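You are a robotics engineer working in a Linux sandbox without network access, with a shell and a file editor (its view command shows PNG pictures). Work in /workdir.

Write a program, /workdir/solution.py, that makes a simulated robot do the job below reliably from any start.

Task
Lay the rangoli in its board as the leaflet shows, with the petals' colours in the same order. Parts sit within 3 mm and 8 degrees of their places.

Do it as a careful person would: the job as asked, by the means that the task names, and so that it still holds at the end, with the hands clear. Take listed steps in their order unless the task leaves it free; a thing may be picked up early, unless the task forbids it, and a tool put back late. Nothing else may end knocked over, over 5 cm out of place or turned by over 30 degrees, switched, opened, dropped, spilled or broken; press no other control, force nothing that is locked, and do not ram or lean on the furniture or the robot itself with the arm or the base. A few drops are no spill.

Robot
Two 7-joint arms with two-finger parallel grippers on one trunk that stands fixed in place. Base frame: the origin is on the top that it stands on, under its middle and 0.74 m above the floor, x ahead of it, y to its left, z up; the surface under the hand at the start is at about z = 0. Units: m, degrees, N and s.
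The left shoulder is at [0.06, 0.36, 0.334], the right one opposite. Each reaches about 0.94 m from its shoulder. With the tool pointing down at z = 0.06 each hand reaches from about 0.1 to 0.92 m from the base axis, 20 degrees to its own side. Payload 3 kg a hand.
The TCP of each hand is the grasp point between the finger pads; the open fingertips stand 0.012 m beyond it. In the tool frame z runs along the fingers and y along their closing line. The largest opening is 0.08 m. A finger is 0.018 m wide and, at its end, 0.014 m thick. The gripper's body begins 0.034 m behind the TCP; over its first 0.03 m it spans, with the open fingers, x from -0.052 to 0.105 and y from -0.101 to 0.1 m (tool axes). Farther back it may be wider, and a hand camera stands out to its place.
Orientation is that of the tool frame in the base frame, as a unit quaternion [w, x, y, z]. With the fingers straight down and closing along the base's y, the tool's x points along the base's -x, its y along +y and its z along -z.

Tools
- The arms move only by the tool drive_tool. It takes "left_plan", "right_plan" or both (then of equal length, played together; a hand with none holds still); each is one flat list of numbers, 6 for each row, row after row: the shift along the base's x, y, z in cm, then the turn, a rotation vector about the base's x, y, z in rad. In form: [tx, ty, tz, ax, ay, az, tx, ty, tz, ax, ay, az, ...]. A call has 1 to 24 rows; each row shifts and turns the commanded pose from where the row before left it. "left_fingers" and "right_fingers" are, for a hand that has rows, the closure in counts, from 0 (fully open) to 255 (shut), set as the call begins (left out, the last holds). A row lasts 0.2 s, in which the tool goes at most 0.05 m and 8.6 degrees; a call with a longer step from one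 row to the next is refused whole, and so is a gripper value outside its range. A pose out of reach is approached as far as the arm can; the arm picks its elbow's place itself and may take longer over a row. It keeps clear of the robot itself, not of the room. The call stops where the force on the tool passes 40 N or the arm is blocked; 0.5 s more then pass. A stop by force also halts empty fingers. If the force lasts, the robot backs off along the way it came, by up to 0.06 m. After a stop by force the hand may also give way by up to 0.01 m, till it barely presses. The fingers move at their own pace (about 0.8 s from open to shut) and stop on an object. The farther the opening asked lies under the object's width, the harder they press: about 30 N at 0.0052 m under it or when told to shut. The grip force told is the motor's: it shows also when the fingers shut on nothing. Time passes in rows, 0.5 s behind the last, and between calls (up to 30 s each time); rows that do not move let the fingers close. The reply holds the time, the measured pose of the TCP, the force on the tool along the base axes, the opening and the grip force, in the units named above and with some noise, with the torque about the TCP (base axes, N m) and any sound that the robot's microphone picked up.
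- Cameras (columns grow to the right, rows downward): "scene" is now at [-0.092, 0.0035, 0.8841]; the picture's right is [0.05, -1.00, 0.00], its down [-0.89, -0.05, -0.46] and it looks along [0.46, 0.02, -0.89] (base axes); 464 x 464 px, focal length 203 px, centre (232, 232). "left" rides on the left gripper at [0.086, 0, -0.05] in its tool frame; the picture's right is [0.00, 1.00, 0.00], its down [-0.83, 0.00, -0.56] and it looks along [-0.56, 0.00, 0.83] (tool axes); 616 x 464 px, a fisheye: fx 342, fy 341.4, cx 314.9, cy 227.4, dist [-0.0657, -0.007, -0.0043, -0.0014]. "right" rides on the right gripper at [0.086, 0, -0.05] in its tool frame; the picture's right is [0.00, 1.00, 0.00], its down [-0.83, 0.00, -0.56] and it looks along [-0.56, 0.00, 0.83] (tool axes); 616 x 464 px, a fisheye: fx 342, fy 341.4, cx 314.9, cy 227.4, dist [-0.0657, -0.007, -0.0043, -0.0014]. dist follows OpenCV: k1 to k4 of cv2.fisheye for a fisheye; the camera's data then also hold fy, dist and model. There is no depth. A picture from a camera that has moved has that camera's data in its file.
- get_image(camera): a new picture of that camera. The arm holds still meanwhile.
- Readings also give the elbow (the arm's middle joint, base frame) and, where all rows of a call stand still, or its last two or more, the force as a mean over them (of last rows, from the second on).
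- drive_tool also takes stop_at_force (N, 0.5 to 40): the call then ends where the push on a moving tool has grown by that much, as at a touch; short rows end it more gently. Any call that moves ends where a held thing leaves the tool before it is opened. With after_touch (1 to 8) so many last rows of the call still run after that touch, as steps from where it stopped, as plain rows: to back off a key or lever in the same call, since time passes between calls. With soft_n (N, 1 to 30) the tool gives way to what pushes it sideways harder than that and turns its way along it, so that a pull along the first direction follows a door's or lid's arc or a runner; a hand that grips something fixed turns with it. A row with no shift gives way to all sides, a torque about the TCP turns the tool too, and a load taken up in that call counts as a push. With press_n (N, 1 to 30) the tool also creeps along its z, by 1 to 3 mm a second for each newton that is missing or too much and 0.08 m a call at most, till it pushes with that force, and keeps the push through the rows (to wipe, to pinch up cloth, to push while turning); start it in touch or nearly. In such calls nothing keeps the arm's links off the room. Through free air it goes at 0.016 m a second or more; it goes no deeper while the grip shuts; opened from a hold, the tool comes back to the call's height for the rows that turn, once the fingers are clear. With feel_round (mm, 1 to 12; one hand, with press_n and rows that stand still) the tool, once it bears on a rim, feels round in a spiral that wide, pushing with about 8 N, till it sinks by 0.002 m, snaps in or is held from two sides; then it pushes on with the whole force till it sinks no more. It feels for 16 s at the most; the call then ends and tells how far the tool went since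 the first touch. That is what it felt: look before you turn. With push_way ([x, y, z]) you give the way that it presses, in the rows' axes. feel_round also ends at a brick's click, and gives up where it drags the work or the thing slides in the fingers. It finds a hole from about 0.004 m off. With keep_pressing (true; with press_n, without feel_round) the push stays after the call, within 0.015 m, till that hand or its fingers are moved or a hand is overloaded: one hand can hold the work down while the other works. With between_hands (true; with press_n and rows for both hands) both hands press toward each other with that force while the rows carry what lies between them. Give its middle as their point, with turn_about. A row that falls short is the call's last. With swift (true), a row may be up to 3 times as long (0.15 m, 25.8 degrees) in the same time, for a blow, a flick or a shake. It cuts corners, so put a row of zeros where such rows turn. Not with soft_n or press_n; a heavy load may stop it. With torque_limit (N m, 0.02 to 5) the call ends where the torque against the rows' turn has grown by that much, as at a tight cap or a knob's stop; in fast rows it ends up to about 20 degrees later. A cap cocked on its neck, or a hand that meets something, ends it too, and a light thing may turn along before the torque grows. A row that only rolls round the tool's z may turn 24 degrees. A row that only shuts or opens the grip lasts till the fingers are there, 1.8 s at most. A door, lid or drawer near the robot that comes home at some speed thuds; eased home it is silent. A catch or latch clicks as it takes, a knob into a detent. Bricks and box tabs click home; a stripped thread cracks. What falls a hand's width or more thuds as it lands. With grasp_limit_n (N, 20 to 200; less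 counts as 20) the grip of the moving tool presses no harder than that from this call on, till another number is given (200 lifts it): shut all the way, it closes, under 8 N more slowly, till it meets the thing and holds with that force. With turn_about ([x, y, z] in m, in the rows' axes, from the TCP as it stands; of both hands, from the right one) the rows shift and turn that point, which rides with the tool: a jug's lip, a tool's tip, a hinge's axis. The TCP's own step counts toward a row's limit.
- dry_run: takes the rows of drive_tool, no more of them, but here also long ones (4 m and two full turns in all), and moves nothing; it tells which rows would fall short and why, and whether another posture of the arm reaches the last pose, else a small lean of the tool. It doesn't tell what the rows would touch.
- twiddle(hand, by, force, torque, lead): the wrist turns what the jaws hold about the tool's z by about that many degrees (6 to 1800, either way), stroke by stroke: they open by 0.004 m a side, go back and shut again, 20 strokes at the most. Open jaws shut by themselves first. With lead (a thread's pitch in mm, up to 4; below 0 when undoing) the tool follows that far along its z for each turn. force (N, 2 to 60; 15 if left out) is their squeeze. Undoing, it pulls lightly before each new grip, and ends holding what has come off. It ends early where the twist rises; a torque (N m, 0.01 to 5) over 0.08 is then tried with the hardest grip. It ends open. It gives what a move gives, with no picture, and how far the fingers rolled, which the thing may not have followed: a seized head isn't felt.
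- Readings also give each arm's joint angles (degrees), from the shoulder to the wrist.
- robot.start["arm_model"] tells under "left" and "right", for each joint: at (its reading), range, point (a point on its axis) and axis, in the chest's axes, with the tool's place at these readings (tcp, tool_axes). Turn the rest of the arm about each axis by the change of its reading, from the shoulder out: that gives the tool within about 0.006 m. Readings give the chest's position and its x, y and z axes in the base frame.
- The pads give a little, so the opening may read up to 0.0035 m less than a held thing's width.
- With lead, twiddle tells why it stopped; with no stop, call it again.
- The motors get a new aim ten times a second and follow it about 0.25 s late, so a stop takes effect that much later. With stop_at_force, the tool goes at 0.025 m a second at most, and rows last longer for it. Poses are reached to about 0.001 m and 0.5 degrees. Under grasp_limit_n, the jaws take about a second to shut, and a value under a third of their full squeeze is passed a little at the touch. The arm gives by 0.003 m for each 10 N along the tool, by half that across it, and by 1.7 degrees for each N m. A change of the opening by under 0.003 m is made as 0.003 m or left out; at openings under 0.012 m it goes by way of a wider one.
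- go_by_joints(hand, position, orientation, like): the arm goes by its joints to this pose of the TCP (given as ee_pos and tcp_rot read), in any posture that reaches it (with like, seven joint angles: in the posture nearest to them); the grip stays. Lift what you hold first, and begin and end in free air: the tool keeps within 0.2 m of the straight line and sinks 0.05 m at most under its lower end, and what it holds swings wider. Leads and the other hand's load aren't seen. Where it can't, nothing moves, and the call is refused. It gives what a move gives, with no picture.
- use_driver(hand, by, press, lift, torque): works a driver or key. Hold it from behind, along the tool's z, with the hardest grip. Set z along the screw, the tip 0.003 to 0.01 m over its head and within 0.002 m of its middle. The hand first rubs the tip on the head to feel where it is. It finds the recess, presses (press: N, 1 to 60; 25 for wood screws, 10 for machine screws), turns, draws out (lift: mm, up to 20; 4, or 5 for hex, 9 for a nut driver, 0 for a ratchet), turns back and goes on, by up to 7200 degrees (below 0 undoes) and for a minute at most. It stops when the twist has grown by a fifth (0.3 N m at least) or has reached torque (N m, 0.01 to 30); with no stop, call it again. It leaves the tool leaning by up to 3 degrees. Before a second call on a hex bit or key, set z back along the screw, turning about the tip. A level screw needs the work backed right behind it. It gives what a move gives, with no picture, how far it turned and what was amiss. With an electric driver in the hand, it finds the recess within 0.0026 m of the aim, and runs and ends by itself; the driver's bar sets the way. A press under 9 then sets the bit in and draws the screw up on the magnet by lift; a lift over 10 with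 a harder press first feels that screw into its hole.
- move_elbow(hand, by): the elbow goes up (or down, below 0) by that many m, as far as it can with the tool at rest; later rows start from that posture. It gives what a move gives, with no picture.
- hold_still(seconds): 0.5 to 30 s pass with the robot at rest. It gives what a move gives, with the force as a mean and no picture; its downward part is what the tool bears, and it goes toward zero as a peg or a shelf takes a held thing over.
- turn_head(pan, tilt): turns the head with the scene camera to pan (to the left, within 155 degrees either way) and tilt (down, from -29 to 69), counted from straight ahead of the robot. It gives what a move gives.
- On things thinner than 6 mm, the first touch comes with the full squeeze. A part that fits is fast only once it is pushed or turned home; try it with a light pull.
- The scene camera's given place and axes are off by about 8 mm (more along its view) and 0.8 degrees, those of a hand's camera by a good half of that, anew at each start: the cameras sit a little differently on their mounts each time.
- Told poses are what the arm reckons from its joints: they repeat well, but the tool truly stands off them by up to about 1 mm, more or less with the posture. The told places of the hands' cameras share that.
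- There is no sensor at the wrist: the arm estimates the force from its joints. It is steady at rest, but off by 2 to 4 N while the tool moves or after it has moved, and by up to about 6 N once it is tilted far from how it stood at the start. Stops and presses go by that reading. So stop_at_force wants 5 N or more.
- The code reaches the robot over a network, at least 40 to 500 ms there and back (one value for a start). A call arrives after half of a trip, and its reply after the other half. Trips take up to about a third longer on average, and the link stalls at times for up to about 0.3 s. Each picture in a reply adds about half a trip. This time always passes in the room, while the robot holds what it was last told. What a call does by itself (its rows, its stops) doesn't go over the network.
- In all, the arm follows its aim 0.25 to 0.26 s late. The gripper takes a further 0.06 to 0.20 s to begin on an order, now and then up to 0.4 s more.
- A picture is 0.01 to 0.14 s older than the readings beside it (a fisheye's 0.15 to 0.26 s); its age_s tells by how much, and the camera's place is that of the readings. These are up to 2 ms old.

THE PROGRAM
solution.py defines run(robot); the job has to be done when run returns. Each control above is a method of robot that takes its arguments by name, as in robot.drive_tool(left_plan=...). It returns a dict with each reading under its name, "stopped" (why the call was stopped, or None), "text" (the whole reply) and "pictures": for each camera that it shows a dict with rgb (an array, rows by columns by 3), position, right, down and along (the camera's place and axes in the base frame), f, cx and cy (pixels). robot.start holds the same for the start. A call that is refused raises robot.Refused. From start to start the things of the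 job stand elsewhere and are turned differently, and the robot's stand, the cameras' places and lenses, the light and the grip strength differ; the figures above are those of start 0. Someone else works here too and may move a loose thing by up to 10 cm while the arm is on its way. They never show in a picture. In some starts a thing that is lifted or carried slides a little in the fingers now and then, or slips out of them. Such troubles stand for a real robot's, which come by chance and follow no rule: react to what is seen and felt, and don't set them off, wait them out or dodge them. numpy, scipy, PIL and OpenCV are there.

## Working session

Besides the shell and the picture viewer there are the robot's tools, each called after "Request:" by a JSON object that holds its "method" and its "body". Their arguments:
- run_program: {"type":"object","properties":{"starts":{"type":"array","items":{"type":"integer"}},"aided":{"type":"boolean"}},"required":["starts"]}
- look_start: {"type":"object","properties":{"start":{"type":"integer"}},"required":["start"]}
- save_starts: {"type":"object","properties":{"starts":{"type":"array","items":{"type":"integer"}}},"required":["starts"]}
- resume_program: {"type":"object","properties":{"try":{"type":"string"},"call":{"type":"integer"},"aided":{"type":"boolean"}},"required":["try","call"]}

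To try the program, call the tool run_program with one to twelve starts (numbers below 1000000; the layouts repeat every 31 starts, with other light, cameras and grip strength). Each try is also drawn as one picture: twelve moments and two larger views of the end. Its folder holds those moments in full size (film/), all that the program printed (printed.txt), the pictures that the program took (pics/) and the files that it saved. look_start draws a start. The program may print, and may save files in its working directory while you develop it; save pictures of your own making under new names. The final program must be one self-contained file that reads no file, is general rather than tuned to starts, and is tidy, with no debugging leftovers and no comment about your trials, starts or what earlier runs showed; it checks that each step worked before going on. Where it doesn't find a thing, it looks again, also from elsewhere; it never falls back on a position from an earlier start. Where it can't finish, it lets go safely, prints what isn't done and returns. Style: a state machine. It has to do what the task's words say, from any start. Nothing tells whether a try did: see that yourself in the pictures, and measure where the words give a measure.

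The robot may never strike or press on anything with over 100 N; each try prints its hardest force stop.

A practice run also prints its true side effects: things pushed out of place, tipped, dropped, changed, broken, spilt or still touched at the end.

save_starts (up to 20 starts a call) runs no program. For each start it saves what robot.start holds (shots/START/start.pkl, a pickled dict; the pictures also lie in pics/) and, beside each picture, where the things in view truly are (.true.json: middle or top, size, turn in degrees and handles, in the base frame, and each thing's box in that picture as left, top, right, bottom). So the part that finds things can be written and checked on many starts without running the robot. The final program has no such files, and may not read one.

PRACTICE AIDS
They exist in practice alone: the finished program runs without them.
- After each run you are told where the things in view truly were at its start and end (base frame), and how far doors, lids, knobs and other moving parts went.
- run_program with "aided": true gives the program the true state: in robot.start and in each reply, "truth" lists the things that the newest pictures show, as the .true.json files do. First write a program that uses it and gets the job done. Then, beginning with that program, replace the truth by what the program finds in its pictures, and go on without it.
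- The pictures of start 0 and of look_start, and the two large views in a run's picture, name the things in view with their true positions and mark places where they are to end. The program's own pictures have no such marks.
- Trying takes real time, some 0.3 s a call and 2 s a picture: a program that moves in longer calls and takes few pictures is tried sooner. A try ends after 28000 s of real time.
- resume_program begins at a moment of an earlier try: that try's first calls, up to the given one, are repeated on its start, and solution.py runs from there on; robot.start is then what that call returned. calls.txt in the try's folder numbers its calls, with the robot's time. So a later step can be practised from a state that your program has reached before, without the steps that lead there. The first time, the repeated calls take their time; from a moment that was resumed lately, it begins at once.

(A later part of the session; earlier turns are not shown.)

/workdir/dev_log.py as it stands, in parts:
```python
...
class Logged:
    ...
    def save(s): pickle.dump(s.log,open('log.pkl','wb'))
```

Request:
{"method": "run_program", "body": {"starts": [74,75,76,77,78,79,80,81,82,83,84,85]}}

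```text
start 74: the program ran to its end; ended at 591 s after 365 calls; force stops 0; side effects: none; picture: runs/043_start74/film.png
truly, at the start (base frame, m): rangoli board middle [0.343, 0.018, 0.012], turned -91.0 degrees; small yellow petal middle [0.282, -0.194, 0.01], turned -129.0 degrees; small green petal middle [0.11, -0.031, 0.01], turned -126.0 degrees; small yellow petal middle [0.122, -0.162, 0.01], turned 103.0 degrees; small green petal middle [0.174, -0.281, 0.01], turned -130.0 degrees; small yellow petal middle [0.548, -0.319, 0.01], turned 128.0 degrees; small green petal middle [0.277, -0.482, 0.01], turned 21.0 degrees; large pink petal middle [0.362, 0.459, 0.01], turned 151.0 degrees; large orange petal middle [0.098, 0.185, 0.01], turned -86.0 degrees; large blue petal middle [0.335, 0.351, 0.01], turned 151.0 degrees; large pink petal middle [0.214, 0.262, 0.01], turned -96.0 degrees; large orange petal middle [0.464, 0.367, 0.01], turned 61.0 degrees; large blue petal middle [0.379, 0.246, 0.01], turned -60.0 degrees; lamp dish middle [0.352, -0.353, 0.01], turned -170.0 degrees; tea light middle [0.37, -0.251, 0.017], turned 116.0 degrees; leaflet middle [0.622, 0.001, 0.133], turned -91.0 degrees
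truly, at the end (base frame, m): rangoli board middle [0.343, 0.018, 0.012], turned -91.0 degrees; small yellow petal middle [0.342, -0.041, 0.027], turned -92.0 degrees; small green petal middle [0.343, 0.077, 0.027], turned 89.0 degrees; small yellow petal middle [0.394, 0.047, 0.027], turned 30.0 degrees; small green petal middle [0.291, -0.01, 0.027], turned -151.0 degrees; small yellow petal middle [0.292, 0.048, 0.027], turned 149.0 degrees; small green petal middle [0.393, -0.012, 0.027], turned -31.0 degrees; large pink petal middle [0.291, 0.11, 0.027], turned 119.0 degrees; large orange petal middle [0.237, 0.019, 0.027], turned 180.0 degrees; large blue petal middle [0.289, -0.072, 0.027], turned -121.0 degrees; large pink petal middle [0.395, -0.074, 0.027], turned -60.0 degrees; large orange petal middle [0.448, 0.017, 0.027], turned -1.0 degrees; large blue petal middle [0.396, 0.108, 0.027], turned 59.0 degrees; lamp dish middle [0.342, 0.018, 0.027], turned -160.0 degrees; tea light middle [0.343, 0.017, 0.048], turned 128.0 degrees; yellow mould cover middle [0.32, -1.02, 0.011], turned -90.0 degrees
The leaflet's petals, anticlockwise: green, yellow, green, yellow, green, yellow, orange, blue, pink, orange, blue, pink
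To be laid: yellow small petal, red lamp dish, white tea light, green small petal, green small petal, yellow small petal, green small petal, yellow small petal, orange large petal, blue large petal, blue large petal, pink large petal, pink large petal, orange large petal
Laid: the red lamp dish in the middle
Laid: the white tea light in the middle
Laid: the yellow small petal at -60 degrees
Laid: the yellow small petal at 60 degrees
Laid: the yellow small petal at 180 degrees
Laid: the green small petal at 0 degrees
The green small petal has been set aside for a better grip
Laid: the green small petal at -120 degrees
The green small petal has been set aside for a better grip
Laid: the green small petal at 120 degrees
Laid: the blue large petal at 90 degrees
Laid: the orange large petal at 30 degrees
Laid: the blue large petal at -90 degrees
Laid: the orange large petal at -150 degrees
Laid: the pink large petal at 150 degrees
The pink large petal has been set aside for a better grip
Laid: the pink large petal at -30 degrees
The rangoli is laid

start 75: the program ran to its end; ended at 876 s after 447 calls; force stops 0; side effects: none; picture: runs/043_start75/film.png
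truly, at the start (base frame, m): rangoli board middle [0.357, -0.234, 0.012], turned -95.0 degrees; small yellow petal middle [0.245, -0.578, 0.01], turned 48.0 degrees; small green petal middle [0.429, -0.461, 0.01], turned 55.0 degrees; small yellow petal middle [0.493, -0.442, 0.01], turned -114.0 degrees; small green petal middle [0.418, -0.587, 0.01], turned 10.0 degrees; small yellow petal middle [0.473, -0.672, 0.01], turned -121.0 degrees; small green petal middle [0.321, -0.743, 0.01], turned -39.0 degrees; large pink petal middle [0.159, 0.208, 0.01], turned -1.0 degrees; large orange petal middle [0.513, 0.147, 0.01], turned 37.0 degrees; large blue petal middle [0.354, -0.004, 0.01], turned 33.0 degrees; large pink petal middle [0.271, 0.107, 0.01], turned -55.0 degrees; large orange petal middle [0.54, 0.009, 0.01], turned 61.0 degrees; large blue petal middle [0.175, 0.042, 0.01], turned -133.0 degrees; lamp dish middle [0.22, -0.475, 0.01], turned -31.0 degrees; tea light middle [0.118, -0.624, 0.017], turned -180.0 degrees; leaflet middle [0.661, -0.309, 0.133], turned -95.0 degrees
truly, at the end (base frame, m): rangoli board middle [0.357, -0.234, 0.012], turned -95.0 degrees; small yellow petal middle [0.308, -0.2, 0.027], turned 144.0 degrees; small green petal middle [0.363, -0.175, 0.027], turned 85.0 degrees; small yellow petal middle [0.352, -0.293, 0.027], turned -96.0 degrees; small green petal middle [0.404, -0.268, 0.027], turned -36.0 degrees; small yellow petal middle [0.41, -0.209, 0.027], turned 25.0 degrees; small green petal middle [0.304, -0.259, 0.027], turned -154.0 degrees; large pink petal middle [0.4, -0.33, 0.027], turned -66.0 degrees; large orange petal middle [0.252, -0.225, 0.027], turned 175.0 degrees; large blue petal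 middle [0.418, -0.148, 0.027], turned 55.0 degrees; large pink petal middle [0.313, -0.139, 0.027], turned 115.0 degrees; large orange petal middle [0.462, -0.244, 0.027], turned -5.0 degrees; large blue petal middle [0.296, -0.32, 0.027], turned -125.0 degrees; lamp dish middle [0.356, -0.234, 0.027], turned 97.0 degrees; tea light middle [0.356, -0.234, 0.048], turned 127.0 degrees
The leaflet's petals, anticlockwise: green, yellow, green, yellow, green, yellow, orange, blue, pink, orange, blue, pink
To be laid: green small petal, yellow small petal, yellow small petal, red lamp dish, white tea light, green small petal, green small petal, orange large petal, blue large petal, blue large petal, yellow small petal, pink large petal, orange large petal, pink large petal
Laid: the red lamp dish in the middle
The white tea light has been set aside for a better grip
The white tea light has caught on something
The white tea light has slid in the fingers
The white tea light has been set aside for a better grip
Laid: the white tea light in the middle
Laid: the yellow small petal at 60 degrees
Laid: the green small petal at 120 degrees
Laid: the green small petal at 0 degrees
Laid: the green small petal at -120 degrees
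The yellow small petal has been set aside for a better grip
The yellow small petal has caught on something
Laid: the yellow small petal at 180 degrees
The yellow small petal has been set aside for a better grip
Laid: the yellow small petal at -60 degrees
The orange large petal has caught on something
Laid: the orange large petal at 30 degrees
Laid: the blue large petal at 90 degrees
Laid: the orange large petal at -150 degrees
Laid: the blue large petal at -90 degrees
Laid: the pink large petal at 150 degrees
The pink large petal has been set aside for a better grip
Laid: the pink large petal at -30 degrees
The rangoli is laid

start 76: the program ran to its end; ended at 574 s after 347 calls; force stops 0; side effects: none; picture: runs/043_start76/film.png
truly, at the start (base frame, m): rangoli board middle [0.265, 0.039, 0.012], turned -99.0 degrees; small yellow petal middle [0.266, -0.244, 0.01], turned 12.0 degrees; small green petal middle [0.429, -0.397, 0.01], turned -171.0 degrees; small yellow petal middle [0.108, -0.198, 0.01], turned -49.0 degrees; small green petal middle [0.266, -0.439, 0.01], turned 129.0 degrees; small yellow petal middle [0.189, -0.271, 0.01], turned -158.0 degrees; small green petal middle [0.371, -0.283, 0.01], turned 131.0 degrees; large pink petal middle [0.279, 0.392, 0.01], turned 91.0 degrees; large orange petal middle [0.273, 0.281, 0.01], turned -79.0 degrees; large blue petal middle [0.387, 0.376, 0.01], turned 179.0 degrees; large pink petal middle [0.423, 0.307, 0.01], turned 32.0 degrees; large orange petal middle [0.497, 0.417, 0.01], turned 117.0 degrees; large blue petal middle [0.387, 0.494, 0.01], turned -153.0 degrees; lamp dish middle [0.486, -0.201, 0.01], turned 174.0 degrees; tea light middle [0.341,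 -0.2, 0.017], turned -52.0 degrees; leaflet middle [0.607, 0.081, 0.133], turned -92.0 degrees
truly, at the end (base frame, m): rangoli board middle [0.265, 0.039, 0.012], turned -99.0 degrees; small yellow petal middle [0.321, 0.059, 0.027], turned 21.0 degrees; small green petal middle [0.21, 0.018, 0.027], turned -159.0 degrees; small yellow petal middle [0.22, 0.076, 0.027], turned 141.0 degrees; small green petal middle [0.275, 0.097, 0.027], turned 81.0 degrees; small yellow petal middle [0.256, -0.02, 0.027], turned -100.0 degrees; small green petal middle [0.31, 0.001, 0.027], turned -40.0 degrees; large pink petal middle [0.303, -0.061, 0.027], turned -70.0 degrees; large orange petal middle [0.37, 0.021, 0.027], turned -10.0 degrees; large blue petal middle [0.333, 0.12, 0.027], turned 51.0 degrees; large pink petal middle [0.229, 0.137, 0.027], turned 111.0 degrees; large orange petal middle [0.16, 0.056, 0.027], turned 171.0 degrees; large blue petal middle [0.199, -0.042, 0.027], turned -130.0 degrees; lamp dish middle [0.265, 0.038, 0.027], turned 171.0 degrees; tea light middle [0.265, 0.039, 0.048], turned -32.0 degrees; blue mould cover middle [0.285, -0.97, 0.011], turned -90.0 degrees
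The leaflet's petals, anticlockwise: green, yellow, green, yellow, green, yellow, orange, blue, pink, orange, blue, pink
To be laid: red lamp dish, white tea light, green small petal, green small petal, green small petal, yellow small petal, yellow small petal, yellow small petal, orange large petal, orange large petal, blue large petal, blue large petal, pink large petal, pink large petal
Laid: the red lamp dish in the middle
The white tea light has slid in the fingers
The white tea light has been set aside for a better grip
Laid: the white tea light in the middle
Laid: the yellow small petal at 60 degrees
Laid: the green small petal at 0 degrees
Laid: the yellow small petal at -60 degrees
Laid: the green small petal at -120 degrees
Laid: the yellow small petal at 180 degrees
The green small petal has been set aside for a better grip
Laid: the green small petal at 120 degrees
Laid: the orange large petal at 30 degrees
Laid: the pink large petal at 150 degrees
Laid: the pink large petal at -30 degrees
Laid: the blue large petal at -90 degrees
Laid: the blue large petal at 90 degrees
Laid: the orange large petal at -150 degrees
The rangoli is laid

start 77: the program ran to its end; ended at 490 s after 310 calls; force stops 0; side effects: none; picture: runs/043_start77/film.png
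truly, at the start (base frame, m): rangoli board middle [0.387, 0.002, 0.012], turned 88.0 degrees; small yellow petal middle [0.377, -0.227, 0.01], turned 21.0 degrees; small green petal middle [0.284, -0.281, 0.01], turned 121.0 degrees; small yellow petal middle [0.464, -0.345, 0.01], turned 47.0 degrees; small green petal middle [0.44, -0.236, 0.01], turned -122.0 degrees; small yellow petal middle [0.207, -0.422, 0.01], turned 164.0 degrees; small green petal middle [0.184, -0.139, 0.01], turned -162.0 degrees; large pink petal middle [0.102, 0.191, 0.01], turned -84.0 degrees; large orange petal middle [0.407, 0.238, 0.01], turned -145.0 degrees; large blue petal middle [0.389, 0.364, 0.01], turned 146.0 degrees; large pink petal middle [0.248, 0.218, 0.01], turned -120.0 degrees; large orange petal middle [0.534, 0.279, 0.01], turned 67.0 degrees; large blue petal middle [0.355, 0.493, 0.01], turned 100.0 degrees; lamp dish middle [0.367, -0.352, 0.01], turned -179.0 degrees; tea light middle [0.187, -0.234, 0.017], turned 157.0 degrees; leaflet middle [0.672, -0.035, 0.133], turned -88.0 degrees
truly, at the end (base frame, m): rangoli board middle [0.387, 0.002, 0.012], turned 88.0 degrees; small yellow petal middle [0.439, 0.029, 0.027], turned 27.0 degrees; small green petal middle [0.389, 0.06, 0.027], turned 88.0 degrees; small yellow petal middle [0.337, 0.033, 0.027], turned 148.0 degrees; small green petal middle [0.437, -0.03, 0.027], turned -33.0 degrees; small yellow petal middle [0.385, -0.058, 0.027], turned -92.0 degrees; small green petal middle [0.334, -0.026, 0.027], turned -153.0 degrees; large pink petal middle [0.436, -0.092, 0.027], turned -62.0 degrees; large orange petal middle [0.281, 0.006, 0.027], turned 178.0 degrees; large blue petal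 middle [0.443, 0.09, 0.027], turned 58.0 degrees; large pink petal middle [0.338, 0.095, 0.027], turned 117.0 degrees; large orange petal middle [0.492, -0.003, 0.027], turned -2.0 degrees; large blue petal middle [0.33, -0.087, 0.027], turned -123.0 degrees; lamp dish middle [0.386, 0.001, 0.027], turned -158.0 degrees; tea light middle [0.386, 0.001, 0.048], turned -175.0 degrees; blue mould cover middle [0.285, -1.02, 0.011], turned -90.0 degrees
The leaflet's petals, anticlockwise: green, yellow, green, yellow, green, yellow, orange, blue, pink, orange, blue, pink
To be laid: green small petal, red lamp dish, white tea light, green small petal, yellow small petal, yellow small petal, green small petal, yellow small petal, orange large petal, orange large petal, blue large petal, blue large petal, pink large petal, pink large petal
Laid: the red lamp dish in the middle
Laid: the white tea light in the middle
Laid: the green small petal at -120 degrees
Laid: the yellow small petal at 60 degrees
Laid: the green small petal at 0 degrees
Laid: the green small petal at 120 degrees
Laid: the yellow small petal at 180 degrees
The yellow small petal has to be taken in another way
The yellow small petal has been set aside for a better grip
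Laid: the yellow small petal at -60 degrees
Laid: the pink large petal at 150 degrees
Laid: the orange large petal at -150 degrees
Laid: the orange large petal at 30 degrees
Laid: the blue large petal at 90 degrees
Laid: the pink large petal at -30 degrees
Laid: the blue large petal at -90 degrees
The rangoli is laid

start 78: the program ran to its end; ended at 725 s after 337 calls; force stops 0; side effects: none; picture: runs/043_start78/film.png
truly, at the start (base frame, m): rangoli board middle [0.344, -0.253, 0.012], turned -87.0 degrees; small yellow petal middle [0.292, -0.648, 0.01], turned 87.0 degrees; small green petal middle [0.267, -0.459, 0.01], turned -143.0 degrees; small yellow petal middle [0.355, -0.728, 0.01], turned -42.0 degrees; small green petal middle [0.506, -0.506, 0.01], turned -142.0 degrees; small yellow petal middle [0.373, -0.464, 0.01], turned 35.0 degrees; small green petal middle [0.129, -0.627, 0.01], turned 52.0 degrees; large pink petal middle [0.285, -0.009, 0.01], turned -81.0 degrees; large orange petal middle [0.394, 0.261, 0.01], turned 60.0 degrees; large blue petal middle [0.128, 0.079, 0.01], turned 0.0 degrees; large pink petal middle [0.476, -0.009, 0.01], turned 75.0 degrees; large orange petal middle [0.389, 0.055, 0.01], turned 92.0 degrees; large blue petal middle [0.314, 0.143, 0.01], turned -64.0 degrees; lamp dish middle [0.458, -0.578, 0.01], turned 99.0 degrees; tea light middle [0.284, -0.573, 0.017], turned 83.0 degrees; leaflet middle [0.666, -0.252, 0.133], turned -94.0 degrees
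truly, at the end (base frame, m): rangoli board middle [0.344, -0.253, 0.012], turned -87.0 degrees; small yellow petal middle [0.292, -0.225, 0.027], turned 153.0 degrees; small green petal middle [0.341, -0.194, 0.027], turned 94.0 degrees; small yellow petal middle [0.394, -0.22, 0.027], turned 33.0 degrees; small green petal middle [0.397, -0.279, 0.027], turned -27.0 degrees; small yellow petal middle [0.347, -0.312, 0.027], turned -87.0 degrees; small green petal middle [0.294, -0.285, 0.027], turned -147.0 degrees; large pink petal middle [0.4, -0.341, 0.027], turned -58.0 degrees; large orange petal middle [0.238, -0.257, 0.027], turned -177.0 degrees; large blue petal middle [0.392, -0.159, 0.027], turned 63.0 degrees; large pink petal middle [0.287, -0.164, 0.027], turned 122.0 degrees; large orange petal middle [0.449, -0.247, 0.027], turned 3.0 degrees; large blue petal middle [0.296, -0.346, 0.027], turned -118.0 degrees; lamp dish middle [0.344, -0.252, 0.027], turned 134.0 degrees; tea light middle [0.344, -0.252, 0.048], turned -174.0 degrees
The leaflet's petals, anticlockwise: green, yellow, green, yellow, green, yellow, orange, blue, pink, orange, blue, pink
To be laid: red lamp dish, green small petal, yellow small petal, white tea light, green small petal, green small petal, yellow small petal, yellow small petal, pink large petal, pink large petal, orange large petal, blue large petal, blue large petal, orange large petal
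Laid: the red lamp dish in the middle
The white tea light has been set aside for a better grip
Laid: the white tea light in the middle
Laid: the yellow small petal at 60 degrees
Laid: the green small petal at 0 degrees
Laid: the yellow small petal at 180 degrees
Laid: the green small petal at 120 degrees
The yellow small petal has been set aside for a better grip
Laid: the yellow small petal at -60 degrees
Laid: the green small petal at -120 degrees
Laid: the orange large petal at 30 degrees
Laid: the pink large petal at 150 degrees
Laid: the pink large petal at -30 degrees
Laid: the orange large petal at -150 degrees
Laid: the blue large petal at 90 degrees
Laid: the blue large petal at -90 degrees
The rangoli is laid

start 79: the program ran to its end; ended at 685 s after 363 calls; force stops 0; side effects: none; picture: runs/043_start79/film.png
truly, at the start (base frame, m): rangoli board middle [0.365, -0.25, 0.012], turned -90.0 degrees; small yellow petal middle [0.236, -0.703, 0.01], turned 145.0 degrees; small green petal middle [0.14, -0.529, 0.01], turned 55.0 degrees; small yellow petal middle [0.285, -0.461, 0.01], turned 19.0 degrees; small green petal middle [0.596, -0.544, 0.01], turned 172.0 degrees; small yellow petal middle [0.149, -0.263, 0.01], turned -12.0 degrees; small green petal middle [0.287, -0.534, 0.01], turned -13.0 degrees; large pink petal middle [0.538, -0.007, 0.01], turned -82.0 degrees; large orange petal middle [0.273, 0.053, 0.01], turned 98.0 degrees; large blue petal middle [0.369, 0.286, 0.01], turned 172.0 degrees; large pink petal middle [0.101, 0.008, 0.01], turned -147.0 degrees; large orange petal middle [0.365, -0.039, 0.01], turned -26.0 degrees; large blue petal middle [0.609, 0.143, 0.01], turned -83.0 degrees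; lamp dish middle [0.503, -0.463, 0.01], turned 136.0 degrees; tea light middle [0.388, -0.505, 0.017], turned 52.0 degrees; leaflet middle [0.681, -0.27, 0.133], turned -89.0 degrees
truly, at the end (base frame, m): rangoli board middle [0.365, -0.25, 0.012], turned -90.0 degrees; small yellow petal middle [0.417, -0.22, 0.027], turned 30.0 degrees; small green petal middle [0.365, -0.192, 0.027], turned 91.0 degrees; small yellow petal middle [0.366, -0.309, 0.027], turned -90.0 degrees; small green petal middle [0.314, -0.28, 0.027], turned -151.0 degrees; small yellow petal middle [0.314, -0.221, 0.027], turned 150.0 degrees; small green petal middle [0.416, -0.28, 0.027], turned -30.0 degrees; large pink petal middle [0.312, -0.159, 0.027], turned 120.0 degrees; large orange petal middle [0.259, -0.25, 0.027], turned 179.0 degrees; large blue petal middle [0.312, -0.342, 0.027], turned -120.0 degrees; large pink petal middle [0.418, -0.341, 0.027], turned -60.0 degrees; large orange petal middle [0.471, -0.25, 0.027], turned 0.0 degrees; large blue petal middle [0.418, -0.159, 0.027], turned 60.0 degrees; lamp dish middle [0.365, -0.25, 0.027], turned 155.0 degrees; tea light middle [0.364, -0.249, 0.048], turned 27.0 degrees
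The leaflet's petals, anticlockwise: green, yellow, green, yellow, green, yellow, orange, blue, pink, orange, blue, pink
To be laid: red lamp dish, green small petal, yellow small petal, yellow small petal, orange large petal, pink large petal, green small petal, green small petal, yellow small petal, white tea light, orange large petal, pink large petal, blue large petal, blue large petal
Laid: the red lamp dish in the middle
Laid: the white tea light in the middle
Laid: the yellow small petal at 60 degrees
Laid: the green small petal at 0 degrees
Laid: the yellow small petal at -60 degrees
Laid: the green small petal at 120 degrees
The green small petal has been set aside for a better grip
Laid: the green small petal at -120 degrees
The yellow small petal has to be taken in another way
The yellow small petal has been set aside for a better grip
Laid: the yellow small petal at 180 degrees
Laid: the pink large petal at 150 degrees
Laid: the orange large petal at 30 degrees
Laid: the orange large petal at -150 degrees
Laid: the blue large petal at 90 degrees
The blue large petal has caught on something
Laid: the blue large petal at -90 degrees
The pink large petal has been set aside for a better grip
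Laid: the pink large petal at -30 degrees
The rangoli is laid

start 80: the program ran to its end; ended at 889 s after 462 calls; force stops 0; side effects: none; picture: runs/043_start80/film.png
truly, at the start (base frame, m): rangoli board middle [0.326, -0.22, 0.012], turned 90.0 degrees; small green petal middle [0.336, -0.524, 0.01], turned -126.0 degrees; small yellow petal middle [0.282, -0.516, 0.01], turned 94.0 degrees; small green petal middle [0.227, -0.566, 0.01], turned -128.0 degrees; small yellow petal middle [0.435, -0.534, 0.01], turned -86.0 degrees; small green petal middle [0.404, -0.415, 0.01], turned -35.0 degrees; large pink petal middle [0.542, 0.155, 0.01], turned -65.0 degrees; large orange petal middle [0.14, 0.008, 0.01], turned 66.0 degrees; large blue petal middle [0.123, 0.166, 0.01], turned 135.0 degrees; large pink petal middle [0.302, 0.057, 0.01], turned 129.0 degrees; large orange petal middle [0.47, 0.097, 0.01], turned 92.0 degrees; large blue petal middle [0.504, 0.0, 0.01], turned -18.0 degrees; lamp dish middle [0.567, -0.571, 0.01], turned 144.0 degrees; tea light middle [0.529, -0.648, 0.017], turned 3.0 degrees; leaflet middle [0.67, -0.205, 0.133], turned -94.0 degrees; enamel mug middle [0.68, 0.27, 0.04], turned -78.0 degrees
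truly, at the end (base frame, m): rangoli board middle [0.326, -0.22, 0.012], turned 90.0 degrees; small yellow petal middle [0.325, -0.279, 0.027], turned -91.0 degrees; small green petal middle [0.326, -0.161, 0.027], turned 90.0 degrees; small yellow petal middle [0.275, -0.191, 0.027], turned 150.0 degrees; small green petal middle [0.275, -0.249, 0.027], turned -150.0 degrees; small yellow petal middle [0.377, -0.191, 0.027], turned 30.0 degrees; small green petal middle [0.378, -0.251, 0.027], turned -30.0 degrees; large pink petal middle [0.378, -0.312, 0.027], turned -60.0 degrees; large orange petal middle [0.221, -0.219, 0.027], turned -180.0 degrees; large blue petal middle [0.274, -0.311, 0.027], turned -120.0 degrees; large pink petal middle [0.274, -0.128, 0.027], turned 120.0 degrees; large orange petal middle [0.431, -0.221, 0.027], turned 0.0 degrees; large blue petal middle [0.379, -0.129, 0.027], turned 60.0 degrees; lamp dish middle [0.326, -0.22, 0.027], turned 179.0 degrees; tea light middle [0.326, -0.22, 0.048], turned 64.0 degrees
The leaflet's petals, anticlockwise: green, yellow, green, yellow, green, yellow, orange, blue, pink, orange, blue, pink
To be laid: red lamp dish, white tea light, yellow small petal, green small petal, green small petal, green small petal, yellow small petal, yellow small petal, orange large petal, blue large petal, pink large petal, orange large petal, blue large petal, pink large petal
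Laid: the red lamp dish in the middle
The white tea light has been set aside for a better grip
Laid: the white tea light in the middle
Laid: the yellow small petal at 60 degrees
Laid: the green small petal at 0 degrees
Laid: the green small petal at 120 degrees
Laid: the yellow small petal at 180 degrees
The green small petal has been set aside for a better grip
Laid: the green small petal at -120 degrees
The yellow small petal has been set aside for a better grip
The yellow small petal has slipped out of the fingers
The yellow small petal has tumbled
The yellow small petal has been set aside for a better grip
The yellow small petal has tumbled
The yellow small petal has been set aside for a better grip
Laid: the yellow small petal at -60 degrees
Laid: the orange large petal at 30 degrees
Laid: the blue large petal at 90 degrees
Laid: the pink large petal at 150 degrees
The pink large petal has slipped out of the fingers
Laid: the pink large petal at -30 degrees
The blue large petal has been set aside for a better grip
Laid: the blue large petal at -90 degrees
The orange large petal has slipped out of the fingers
The orange large petal has been set aside for a better grip
Laid: the orange large petal at -150 degrees
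The rangoli is laid

start 81: the program ran to its end; ended at 547 s after 320 calls; force stops 0; side effects: none; picture: runs/043_start81/film.png
truly, at the start (base frame, m): rangoli board middle [0.38, -0.011, 0.012], turned -87.0 degrees; small yellow petal middle [0.319, -0.209, 0.01], turned -111.0 degrees; small green petal middle [0.251, -0.45, 0.01], turned -92.0 degrees; small yellow petal middle [0.301, -0.272, 0.01], turned -57.0 degrees; small green petal middle [0.48, -0.337, 0.01], turned 94.0 degrees; small yellow petal middle [0.31, -0.338, 0.01], turned 141.0 degrees; small green petal middle [0.348, -0.431, 0.01], turned -116.0 degrees; large pink petal middle [0.34, 0.332, 0.01], turned 58.0 degrees; large orange petal middle [0.151, -0.06, 0.01], turned -116.0 degrees; large blue petal middle [0.398, 0.207, 0.01], turned 117.0 degrees; large pink petal middle [0.249, 0.235, 0.01], turned 71.0 degrees; large orange petal middle [0.568, 0.279, 0.01], turned 77.0 degrees; large blue petal middle [0.108, 0.126, 0.01], turned 97.0 degrees; lamp dish middle [0.425, -0.31, 0.01], turned 89.0 degrees; tea light middle [0.44, -0.445, 0.017], turned 100.0 degrees; leaflet middle [0.672, -0.012, 0.133], turned -93.0 degrees
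truly, at the end (base frame, m): rangoli board middle [0.38, -0.011, 0.012], turned -87.0 degrees; small yellow petal middle [0.383, -0.07, 0.027], turned -88.0 degrees; small green petal middle [0.33, -0.042, 0.027], turned -146.0 degrees; small yellow petal middle [0.43, 0.021, 0.027], turned 33.0 degrees; small green petal middle [0.377, 0.048, 0.027], turned 93.0 degrees; small yellow petal middle [0.328, 0.016, 0.027], turned 153.0 degrees; small green petal middle [0.433, -0.039, 0.027], turned -27.0 degrees; large pink petal middle [0.436, -0.1, 0.027], turned -57.0 degrees; large orange petal middle [0.275, -0.015, 0.027], turned -177.0 degrees; large blue petal middle [0.429, 0.083, 0.027], turned 63.0 degrees; large pink petal middle [0.323, 0.078, 0.027], turned 123.0 degrees; large orange petal middle [0.485, -0.007, 0.027], turned 3.0 degrees; large blue petal middle [0.331, -0.105, 0.027], turned -118.0 degrees; lamp dish middle [0.38, -0.011, 0.027], turned 101.0 degrees; tea light middle [0.38, -0.012, 0.048], turned 152.0 degrees; blue mould cover middle [0.285, -1.02, 0.011], turned -90.0 degrees
The leaflet's petals, anticlockwise: green, yellow, green, yellow, green, yellow, orange, blue, pink, orange, blue, pink
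To be laid: green small petal, red lamp dish, white tea light, green small petal, green small petal, yellow small petal, yellow small petal, yellow small petal, orange large petal, blue large petal, orange large petal, blue large petal, pink large petal, pink large petal
Laid: the red lamp dish in the middle
Laid: the white tea light in the middle
Laid: the green small petal at 120 degrees
Laid: the yellow small petal at -60 degrees
Laid: the yellow small petal at 60 degrees
Laid: the yellow small petal at 180 degrees
Laid: the green small petal at 0 degrees
The green small petal has caught on something
Laid: the green small petal at -120 degrees
Laid: the blue large petal at 90 degrees
Laid: the pink large petal at 150 degrees
Laid: the pink large petal at -30 degrees
Laid: the orange large petal at 30 degrees
Laid: the blue large petal at -90 degrees
The orange large petal has been set aside for a better grip
Laid: the orange large petal at -150 degrees
The rangoli is laid

start 82: the program ran to its end; ended at 703 s after 352 calls; force stops 0; side effects: none; picture: runs/043_start82/film.png
truly, at the start (base frame, m): rangoli board middle [0.365, -0.05, 0.012], turned -90.0 degrees; small yellow petal middle [0.481, -0.32, 0.01], turned -130.0 degrees; small green petal middle [0.089, -0.191, 0.01], turned -88.0 degrees; small yellow petal middle [0.434, -0.446, 0.01], turned 51.0 degrees; small green petal middle [0.33, -0.284, 0.01], turned 27.0 degrees; small yellow petal middle [0.182, -0.242, 0.01], turned -139.0 degrees; small green petal middle [0.154, -0.165, 0.01], turned -168.0 degrees; large pink petal middle [0.159, 0.245, 0.01], turned -70.0 degrees; large orange petal middle [0.254, 0.174, 0.01], turned 101.0 degrees; large blue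 petal middle [0.505, 0.407, 0.01], turned 87.0 degrees; large pink petal middle [0.562, 0.271, 0.01], turned 22.0 degrees; large orange petal middle [0.34, 0.201, 0.01], turned 83.0 degrees; large blue petal middle [0.37, 0.352, 0.01], turned 58.0 degrees; lamp dish middle [0.377, -0.372, 0.01], turned 14.0 degrees; tea light middle [0.545, -0.325, 0.017], turned -170.0 degrees; leaflet middle [0.657, -0.039, 0.133], turned -90.0 degrees
truly, at the end (base frame, m): rangoli board middle [0.365, -0.05, 0.012], turned -90.0 degrees; small yellow petal middle [0.365, -0.109, 0.027], turned -90.0 degrees; small green petal middle [0.366, 0.009, 0.027], turned 90.0 degrees; small yellow petal middle [0.416, -0.02, 0.027], turned 30.0 degrees; small green petal middle [0.416, -0.08, 0.027], turned -30.0 degrees; small yellow petal middle [0.313, -0.02, 0.027], turned 150.0 degrees; small green petal middle [0.315, -0.079, 0.027], turned -151.0 degrees; large pink petal middle [0.313, 0.042, 0.027], turned 120.0 degrees; large orange petal middle [0.26, -0.05, 0.027], turned 180.0 degrees; large blue petal middle [0.418, 0.041, 0.027], turned 60.0 degrees; large pink petal middle [0.418, -0.142, 0.027], turned -60.0 degrees; large orange petal middle [0.47, -0.05, 0.027], turned 0.0 degrees; large blue petal middle [0.313, -0.141, 0.027], turned -119.0 degrees; lamp dish middle [0.366, -0.049, 0.027], turned 26.0 degrees; tea light middle [0.366, -0.049, 0.048], turned -121.0 degrees; blue mould cover middle [0.285, -1.07, 0.011], turned -90.0 degrees
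The leaflet's petals, anticlockwise: green, yellow, green, yellow, green, yellow, orange, blue, pink, orange, blue, pink
To be laid: white tea light, yellow small petal, red lamp dish, green small petal, yellow small petal, yellow small petal, green small petal, green small petal, orange large petal, blue large petal, pink large petal, blue large petal, pink large petal, orange large petal
Laid: the red lamp dish in the middle
Laid: the white tea light in the middle
Laid: the yellow small petal at -60 degrees
Laid: the yellow small petal at 60 degrees
Laid: the green small petal at -120 degrees
Laid: the green small petal at 0 degrees
Laid: the yellow small petal at 180 degrees
Laid: the green small petal at 120 degrees
Laid: the blue large petal at 90 degrees
The orange large petal has caught on something
The orange large petal has caught on something
Laid: the orange large petal at 30 degrees
The orange large petal has slipped out of the fingers
Laid: the orange large petal at -150 degrees
Laid: the blue large petal at -90 degrees
The pink large petal has been set aside for a better grip
Laid: the pink large petal at -30 degrees
The pink large petal has been set aside for a better grip
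Laid: the pink large petal at 150 degrees
The rangoli is laid

start 83: the program ran to its end; ended at 604 s after 397 calls; force stops 0; side effects: none; picture: runs/043_start83/film.png
truly, at the start (base frame, m): rangoli board middle [0.365, -0.097, 0.012], turned 89.0 degrees; small yellow petal middle [0.288, -0.314, 0.01], turned -173.0 degrees; small yellow petal middle [0.409, -0.341, 0.01], turned 177.0 degrees; small green petal middle [0.295, -0.534, 0.01], turned -43.0 degrees; small green petal middle [0.37, -0.425, 0.01], turned -103.0 degrees; large pink petal middle [0.34, 0.157, 0.01], turned 65.0 degrees; large orange petal middle [0.131, 0.023, 0.01], turned -157.0 degrees; large blue petal middle [0.265, 0.388, 0.01], turned -172.0 degrees; large pink petal middle [0.473, 0.119, 0.01], turned -144.0 degrees; large orange petal middle [0.552, 0.22, 0.01], turned 102.0 degrees; large blue petal middle [0.31, 0.302, 0.01], turned 129.0 degrees; lamp dish middle [0.203, -0.316, 0.01], turned 96.0 degrees; leaflet middle [0.636, -0.077, 0.133], turned -90.0 degrees; notebook middle [0.66, -0.64, 0.007], turned -107.0 degrees; enamel mug middle [0.68, 0.42, 0.04], turned -78.0 degrees
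truly, at the end (base frame, m): rangoli board middle [0.365, -0.097, 0.012], turned 89.0 degrees; small yellow petal middle [0.364, -0.157, 0.027], turned -92.0 degrees; small green petal middle [0.313, -0.125, 0.027], turned -151.0 degrees; small yellow petal middle [0.315, -0.067, 0.027], turned 149.0 degrees; small green petal middle [0.416, -0.129, 0.027], turned -31.0 degrees; small yellow petal middle [0.418, -0.069, 0.027], turned 29.0 degrees; small green petal middle [0.366, -0.038, 0.027], turned 89.0 degrees; large pink petal middle [0.415, -0.19, 0.027], turned -62.0 degrees; large orange petal middle [0.26, -0.095, 0.027], turned 179.0 degrees; large blue petal middle [0.31, -0.187, 0.027], turned -122.0 degrees; large pink petal middle [0.314, -0.004, 0.027], turned 118.0 degrees; large orange petal middle [0.471, -0.1, 0.027], turned -1.0 degrees; large blue petal middle [0.42, -0.008, 0.027], turned 58.0 degrees; lamp dish middle [0.365, -0.097, 0.027], turned 4.0 degrees; tea light middle [0.365, -0.098, 0.048], turned -80.0 degrees
The leaflet's petals, anticlockwise: green, yellow, green, yellow, green, yellow, orange, blue, pink, orange, blue, pink
To be laid: pink large petal, red lamp dish, white tea light, green small petal, green small petal, green small petal, yellow small petal, yellow small petal, yellow small petal, orange large petal, pink large petal, orange large petal, blue large petal, blue large petal
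Laid: the red lamp dish in the middle
Laid: the white tea light in the middle
Laid: the yellow small petal at 180 degrees
Laid: the yellow small petal at -60 degrees
Laid: the green small petal at 120 degrees
Laid: the green small petal at 0 degrees
Laid: the yellow small petal at 60 degrees
The green small petal has been set aside for a better grip
The green small petal is not where it was
The green small petal has caught on something
Laid: the green small petal at -120 degrees
Laid: the pink large petal at 150 degrees
Laid: the orange large petal at 30 degrees
Laid: the orange large petal at -150 degrees
Laid: the blue large petal at 90 degrees
The pink large petal has slipped out of the fingers
Laid: the pink large petal at -30 degrees
The blue large petal has been set aside for a better grip
Laid: the blue large petal at -90 degrees
The rangoli is laid

start 84: the program ran to its end; ended at 626 s after 351 calls; force stops 0; side effects: none; picture: runs/043_start84/film.png
truly, at the start (base frame, m): rangoli board middle [0.385, 0.194, 0.012], turned -82.0 degrees; small yellow petal middle [0.146, -0.163, 0.01], turned 74.0 degrees; small green petal middle [0.157, 0.122, 0.01], turned 162.0 degrees; small yellow petal middle [0.293, -0.247, 0.01], turned -110.0 degrees; small green petal middle [0.498, -0.221, 0.01], turned 123.0 degrees; small yellow petal middle [0.348, -0.036, 0.01], turned -85.0 degrees; small green petal middle [0.193, -0.052, 0.01], turned 105.0 degrees; large pink petal middle [0.37, 0.457, 0.01], turned 22.0 degrees; large orange petal middle [0.463, 0.639, 0.01], turned -86.0 degrees; large blue petal middle [0.368, 0.582, 0.01], turned 121.0 degrees; large pink petal middle [0.269, 0.442, 0.01], turned -9.0 degrees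; large blue petal middle [0.525, 0.492, 0.01], turned -176.0 degrees; lamp dish middle [0.498, -0.091, 0.01], turned -176.0 degrees; tea light middle [0.422, -0.12, 0.017], turned -160.0 degrees; leaflet middle [0.677, 0.176, 0.133], turned -88.0 degrees; enamel mug middle [0.68, 0.67, 0.04], turned -78.0 degrees
truly, at the end (base frame, m): rangoli board middle [0.385, 0.194, 0.012], turned -82.0 degrees; small yellow petal middle [0.33, 0.216, 0.027], turned 158.0 degrees; small green petal middle [0.34, 0.157, 0.027], turned -142.0 degrees; small yellow petal middle [0.432, 0.231, 0.027], turned 38.0 degrees; small green petal middle [0.377, 0.253, 0.027], turned 98.0 degrees; small yellow petal middle [0.394, 0.135, 0.027], turned -82.0 degrees; small green petal middle [0.44, 0.173, 0.027], turned -22.0 degrees; large pink petal middle [0.451, 0.11, 0.027], turned -52.0 degrees; large orange petal middle [0.49, 0.209, 0.027], turned 8.0 degrees; large blue petal middle [0.345, 0.097, 0.027], turned -112.0 degrees; large pink petal middle [0.321, 0.277, 0.027], turned 128.0 degrees; large orange petal middle [0.282, 0.18, 0.027], turned -172.0 degrees; large blue petal middle [0.425, 0.293, 0.027], turned 68.0 degrees; lamp dish middle [0.385, 0.193, 0.027], turned -144.0 degrees; tea light middle [0.386, 0.194, 0.048], turned -135.0 degrees; blue mould cover middle [0.285, -0.87, 0.011], turned -90.0 degrees
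The leaflet's petals, anticlockwise: green, yellow, green, yellow, green, yellow, orange, blue, pink, orange, blue, pink
To be laid: red lamp dish, white tea light, green small petal, yellow small petal, yellow small petal, green small petal, green small petal, yellow small petal, blue large petal, orange large petal, blue large petal, pink large petal, pink large petal, orange large petal
Laid: the red lamp dish in the middle
Laid: the white tea light in the middle
Laid: the yellow small petal at -60 degrees
Laid: the green small petal at -120 degrees
Laid: the green small petal at 120 degrees
Laid: the green small petal at 0 degrees
The yellow small petal is not where it was
Laid: the yellow small petal at 60 degrees
Laid: the yellow small petal at 180 degrees
Laid: the orange large petal at 30 degrees
Laid: the blue large petal at 90 degrees
Laid: the blue large petal at -90 degrees
Laid: the pink large petal at -30 degrees
The pink large petal has been set aside for a better grip
Laid: the pink large petal at 150 degrees
The orange large petal has been set aside for a better grip
Laid: the orange large petal at -150 degrees
The rangoli is laid

start 85: the program ran to its end; ended at 922 s after 477 calls; force stops 0; side effects: none; picture: runs/043_start85/film.png
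truly, at the start (base frame, m): rangoli board middle [0.323, -0.245, 0.012], turned 89.0 degrees; small yellow petal middle [0.469, -0.648, 0.01], turned 20.0 degrees; small green petal middle [0.361, -0.498, 0.01], turned -86.0 degrees; small yellow petal middle [0.468, -0.46, 0.01], turned 178.0 degrees; small green petal middle [0.261, -0.584, 0.01], turned 98.0 degrees; small yellow petal middle [0.365, -0.608, 0.01], turned -16.0 degrees; small green petal middle [0.281, -0.669, 0.01], turned -125.0 degrees; large pink petal middle [0.098, -0.038, 0.01], turned -171.0 degrees; large orange petal middle [0.42, 0.007, 0.01], turned 37.0 degrees; large blue petal middle [0.561, 0.025, 0.01], turned 138.0 degrees; large pink petal middle [0.438, 0.154, 0.01], turned -102.0 degrees; large orange petal middle [0.304, 0.24, 0.01], turned 29.0 degrees; large blue petal middle [0.259, 0.147, 0.01], turned -39.0 degrees; tea light middle [0.303, -0.458, 0.017], turned -51.0 degrees; leaflet middle [0.656, -0.25, 0.133], turned -91.0 degrees; enamel mug middle [0.68, 0.27, 0.04], turned -78.0 degrees
truly, at the end (base frame, m): rangoli board middle [0.323, -0.245, 0.012], turned 89.0 degrees; small yellow petal middle [0.375, -0.216, 0.027], turned 30.0 degrees; small green petal middle [0.374, -0.275, 0.027], turned -31.0 degrees; small yellow petal middle [0.273, -0.215, 0.027], turned 149.0 degrees; small green petal middle [0.272, -0.274, 0.027], turned -151.0 degrees; small yellow petal middle [0.323, -0.305, 0.027], turned -90.0 degrees; small green petal middle [0.323, -0.186, 0.027], turned 89.0 degrees; large pink petal middle [0.374, -0.337, 0.027], turned -61.0 degrees; large orange petal middle [0.429, -0.246, 0.027], turned -1.0 degrees; large blue petal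 middle [0.376, -0.155, 0.027], turned 59.0 degrees; large pink petal middle [0.272, -0.153, 0.027], turned 119.0 degrees; large orange petal middle [0.218, -0.244, 0.027], turned 179.0 degrees; large blue petal middle [0.27, -0.335, 0.027], turned -121.0 degrees; lamp dish middle [0.323, -0.245, 0.027], turned 49.0 degrees; tea light middle [0.323, -0.244, 0.048], turned -130.0 degrees
The leaflet's petals, anticlockwise: green, yellow, green, yellow, green, yellow, orange, blue, pink, orange, blue, pink
To be laid: green small petal, yellow small petal, yellow small petal, red lamp dish, green small petal, green small petal, orange large petal, blue large petal, pink large petal, white tea light, yellow small petal, blue large petal, pink large petal, orange large petal
Laid: the red lamp dish in the middle
The white tea light has been set aside for a better grip
Laid: the white tea light in the middle
Laid: the yellow small petal at 60 degrees
Laid: the green small petal at 0 degrees
Laid: the green small petal at 120 degrees
Laid: the yellow small petal at -60 degrees
Laid: the yellow small petal at 180 degrees
The green small petal has been set aside for a better grip
Laid: the green small petal at -120 degrees
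Laid: the blue large petal at 90 degrees
Laid: the orange large petal at 30 degrees
Laid: the pink large petal at 150 degrees
Laid: the orange large petal at -150 degrees
The blue large petal has slipped out of the fingers
Laid: the blue large petal at -90 degrees
The pink large petal has slipped out of the fingers
The pink large petal has tumbled
The hand cannot get to the pink large petal
The fingers have not got hold of the pink large petal
The pink large petal has tumbled
The pink large petal has been set aside for a better grip
The pink large petal has tumbled
The pink large petal has been set aside for a better grip
Laid: the pink large petal at -30 degrees
The rangoli is laid
```

```bash
cd /workdir; cat dev_score.py; ls runs/043_start85 runs/043_start85/film
```

```text
import sys,numpy as np
# line: start bx by byaw | 6 small (y g y g y g) | 6 large (p o b p o b) as x y yaw in mm | dish x y | light x y
for line in open(sys.argv[1]):
    v=[float(x) for x in line.replace('|',' ').split()]; s,b,by=int(v[0]),np.array(v[1:3]),v[3]
    P=np.reshape(v[4:40],(12,3)); R=np.reshape(v[40:],(2,2)); errs=[];angs=[];k=[]
    for i,(x,y,a) in enumerate(P):
        ring,first=(59.5,0) if i<6 else (105.5,30)
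        n=round((a-by-first)/60); t=by+first+60*n; k.append(n%6)
        errs.append(np.linalg.norm([x,y]-b-ring*np.array([np.cos(np.radians(t)),np.sin(np.radians(t))]))); angs.append(abs(a-t))
    errs+=list(np.linalg.norm(R-b,axis=1))
    small=''.join(c for _,c in sorted(zip(k[:6],'ygygyg'))); large=''.join(c for _,c in sorted(zip(k[6:],'pobpob')))
    ok=len(set(k[:6]))==6==len(set(k[6:])) and small in 'ygygygy' and large in 'obpobpob'
    print(s,'worst %.1f mm %.0f deg'%(max(errs),max(angs)),small,large,'OK' if ok and max(errs)<3 and max(angs)<8 else 'BAD')
runs/043_start85:
calls.txt
film
film.png
pics
printed.txt
solution.py

runs/043_start85/film:
00_0s.png
01_31s.png
02_57s.png
03_102s.png
04_154s.png
05_214s.png
06_298s.png
07_373s.png
08_522s.png
09_716s.png
10_795s.png
11_922s.png
```

View /workdir/runs/043_start85/film.png

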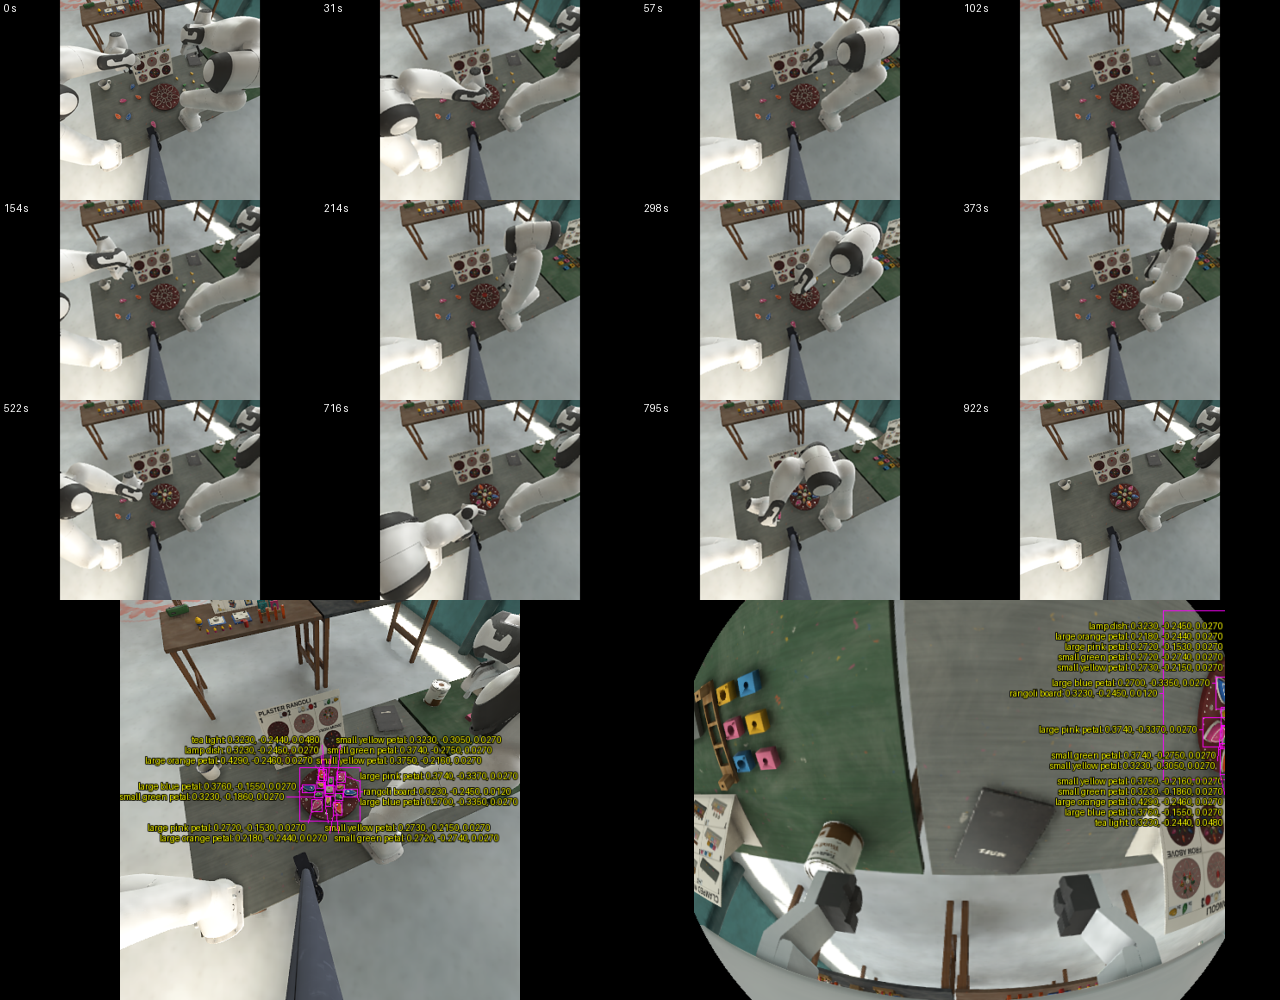

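```bash
cd /workdir; cat > /tmp/s43.txt <<'EOF'
74 343 18 -91 | 342 -41 -92 343 77 89 394 47 30 291 -10 -151 292 48 149 393 -12 -31 | 291 110 119 237 19 180 289 -72 -121 395 -74 -60 448 17 -1 396 108 59 | 342 18 | 343 17
75 357 -234 -95 | 308 -200 144 363 -175 85 352 -293 -96 404 -268 -36 410 -209 25 304 -259 -154 | 400 -330 -66 252 -225 175 418 -148 55 313 -139 115 462 -244 -5 296 -320 -125 | 356 -234 | 356 -234
76 265 39 -99 | 321 59 21 210 18 -159 220 76 141 275 97 81 256 -20 -100 310 1 -40 | 303 -61 -70 370 21 -10 333 120 51 229 137 111 160 56 171 199 -42 -130 | 265 38 | 265 39
77 387 2 88 | 439 29 27 389 60 88 337 33 148 437 -30 -33 385 -58 -92 334 -26 -153 | 436 -92 -62 281 6 178 443 90 58 338 95 117 492 -3 -2 330 -87 -123 | 386 1 | 386 1
78 344 -253 -87 | 292 -225 153 341 -194 94 394 -220 33 397 -279 -27 347 -312 -87 294 -285 -147 | 400 -341 -58 238 -257 -177 392 -159 63 287 -164 122 449 -247 3 296 -346 -118 | 344 -252 | 344 -252
79 365 -250 -90 | 417 -220 30 365 -192 91 366 -309 -90 314 -280 -151 314 -221 150 416 -280 -30 | 312 -159 120 259 -250 179 312 -342 -120 418 -341 -60 471 -250 0 418 -159 60 | 365 -250 | 364 -249
80 326 -220 90 | 325 -279 -91 326 -161 90 275 -191 150 275 -249 -150 377 -191 30 378 -251 -30 | 378 -312 -60 221 -219 -180 274 -311 -120 274 -128 120 431 -221 0 379 -129 60 | 326 -220 | 326 -220
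81 380 -11 -87 | 383 -70 -88 330 -42 -146 430 21 33 377 48 93 328 16 153 433 -39 -27 | 436 -100 -57 275 -15 -177 429 83 63 323 78 123 485 -7 3 331 -105 -118 | 380 -11 | 380 -12
82 365 -50 -90 | 365 -109 -90 366 9 90 416 -20 30 416 -80 -30 313 -20 150 315 -79 -151 | 313 42 120 260 -50 180 418 41 60 418 -142 -60 470 -50 0 313 -141 -119 | 366 -49 | 366 -49
83 365 -97 89 | 364 -157 -92 313 -125 -151 315 -67 149 416 -129 -31 418 -69 29 366 -38 89 | 415 -190 -62 260 -95 179 310 -187 -122 314 -4 118 471 -100 -1 420 -8 58 | 365 -97 | 365 -98
84 385 194 -82 | 330 216 158 340 157 -142 432 231 38 377 253 98 394 135 -82 440 173 -22 | 451 110 -52 490 209 8 345 97 -112 321 277 128 282 180 -172 425 293 68 | 385 193 | 386 194
85 323 -245 89 | 375 -216 30 374 -275 -31 273 -215 149 272 -274 -151 323 -305 -90 323 -186 89 | 374 -337 -61 429 -246 -1 376 -155 59 272 -153 119 218 -244 179 270 -335 -121 | 323 -245 | 323 -244
EOF
python dev_score.py /tmp/s43.txt; cat runs/043_start*/printed.txt | grep -v -E "^(Laid|To be|The leaflet)" | sed -E 's/(red|white|green|yellow|orange|blue|pink) (small petal|large petal|tea light|lamp dish)/X/' | sort | uniq -c | sort -rn
python - <<'EOF'
from PIL import Image
import glob
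def pics(s): return sorted(glob.glob(f'/workdir/runs/043_start{s}/pics/*.png'))
c=Image.new('RGB',(1848,928))
for i,s in enumerate((75,80,82,83,85)):
    c.paste(Image.open(pics(s)[-1]),(616*((i+1)%3),464*((i+1)//3)))
p=[f for f in pics(80) if 'scene' not in f]; c.paste(Image.open(p[8]),(0,0)); print(p[6:11])
c.save('/tmp/v.png')
EOF
```

```text
74 worst 1.4 mm 1 deg ygygyg pobpob OK
75 worst 1.7 mm 1 deg ygygyg pobpob OK
76 worst 1.9 mm 1 deg ygygyg pobpob OK
77 worst 1.5 mm 1 deg gygygy pobpob OK
78 worst 1.7 mm 1 deg ygygyg pobpob OK
79 worst 1.5 mm 1 deg ygygyg pobpob OK
80 worst 1.3 mm 1 deg gygygy pobpob OK
81 worst 1.6 mm 1 deg ygygyg pobpob OK
82 worst 1.7 mm 1 deg ygygyg pobpob OK
83 worst 1.6 mm 1 deg gygygy pobpob OK
84 worst 1.9 mm 0 deg ygygyg pobpob OK
85 worst 1.4 mm 1 deg gygygy pobpob OK
     34 The X has been set aside for a better grip
     12 The rangoli is laid
      8 The X has caught on something
      7 The X has slipped out of the fingers
      5 The X has tumbled
      2 The X is not where it was
      2 The X has to be taken in another way
      2 The X has slid in the fingers
      1 The hand cannot get to the X
      1 The fingers have not got hold of the X
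['/workdir/runs/043_start80/pics/027_right.png', '/workdir/runs/043_start80/pics/030_right.png', '/workdir/runs/043_start80/pics/033_right.png', '/workdir/runs/043_start80/pics/035_right.png', '/workdir/runs/043_start80/pics/038_right.png']
```

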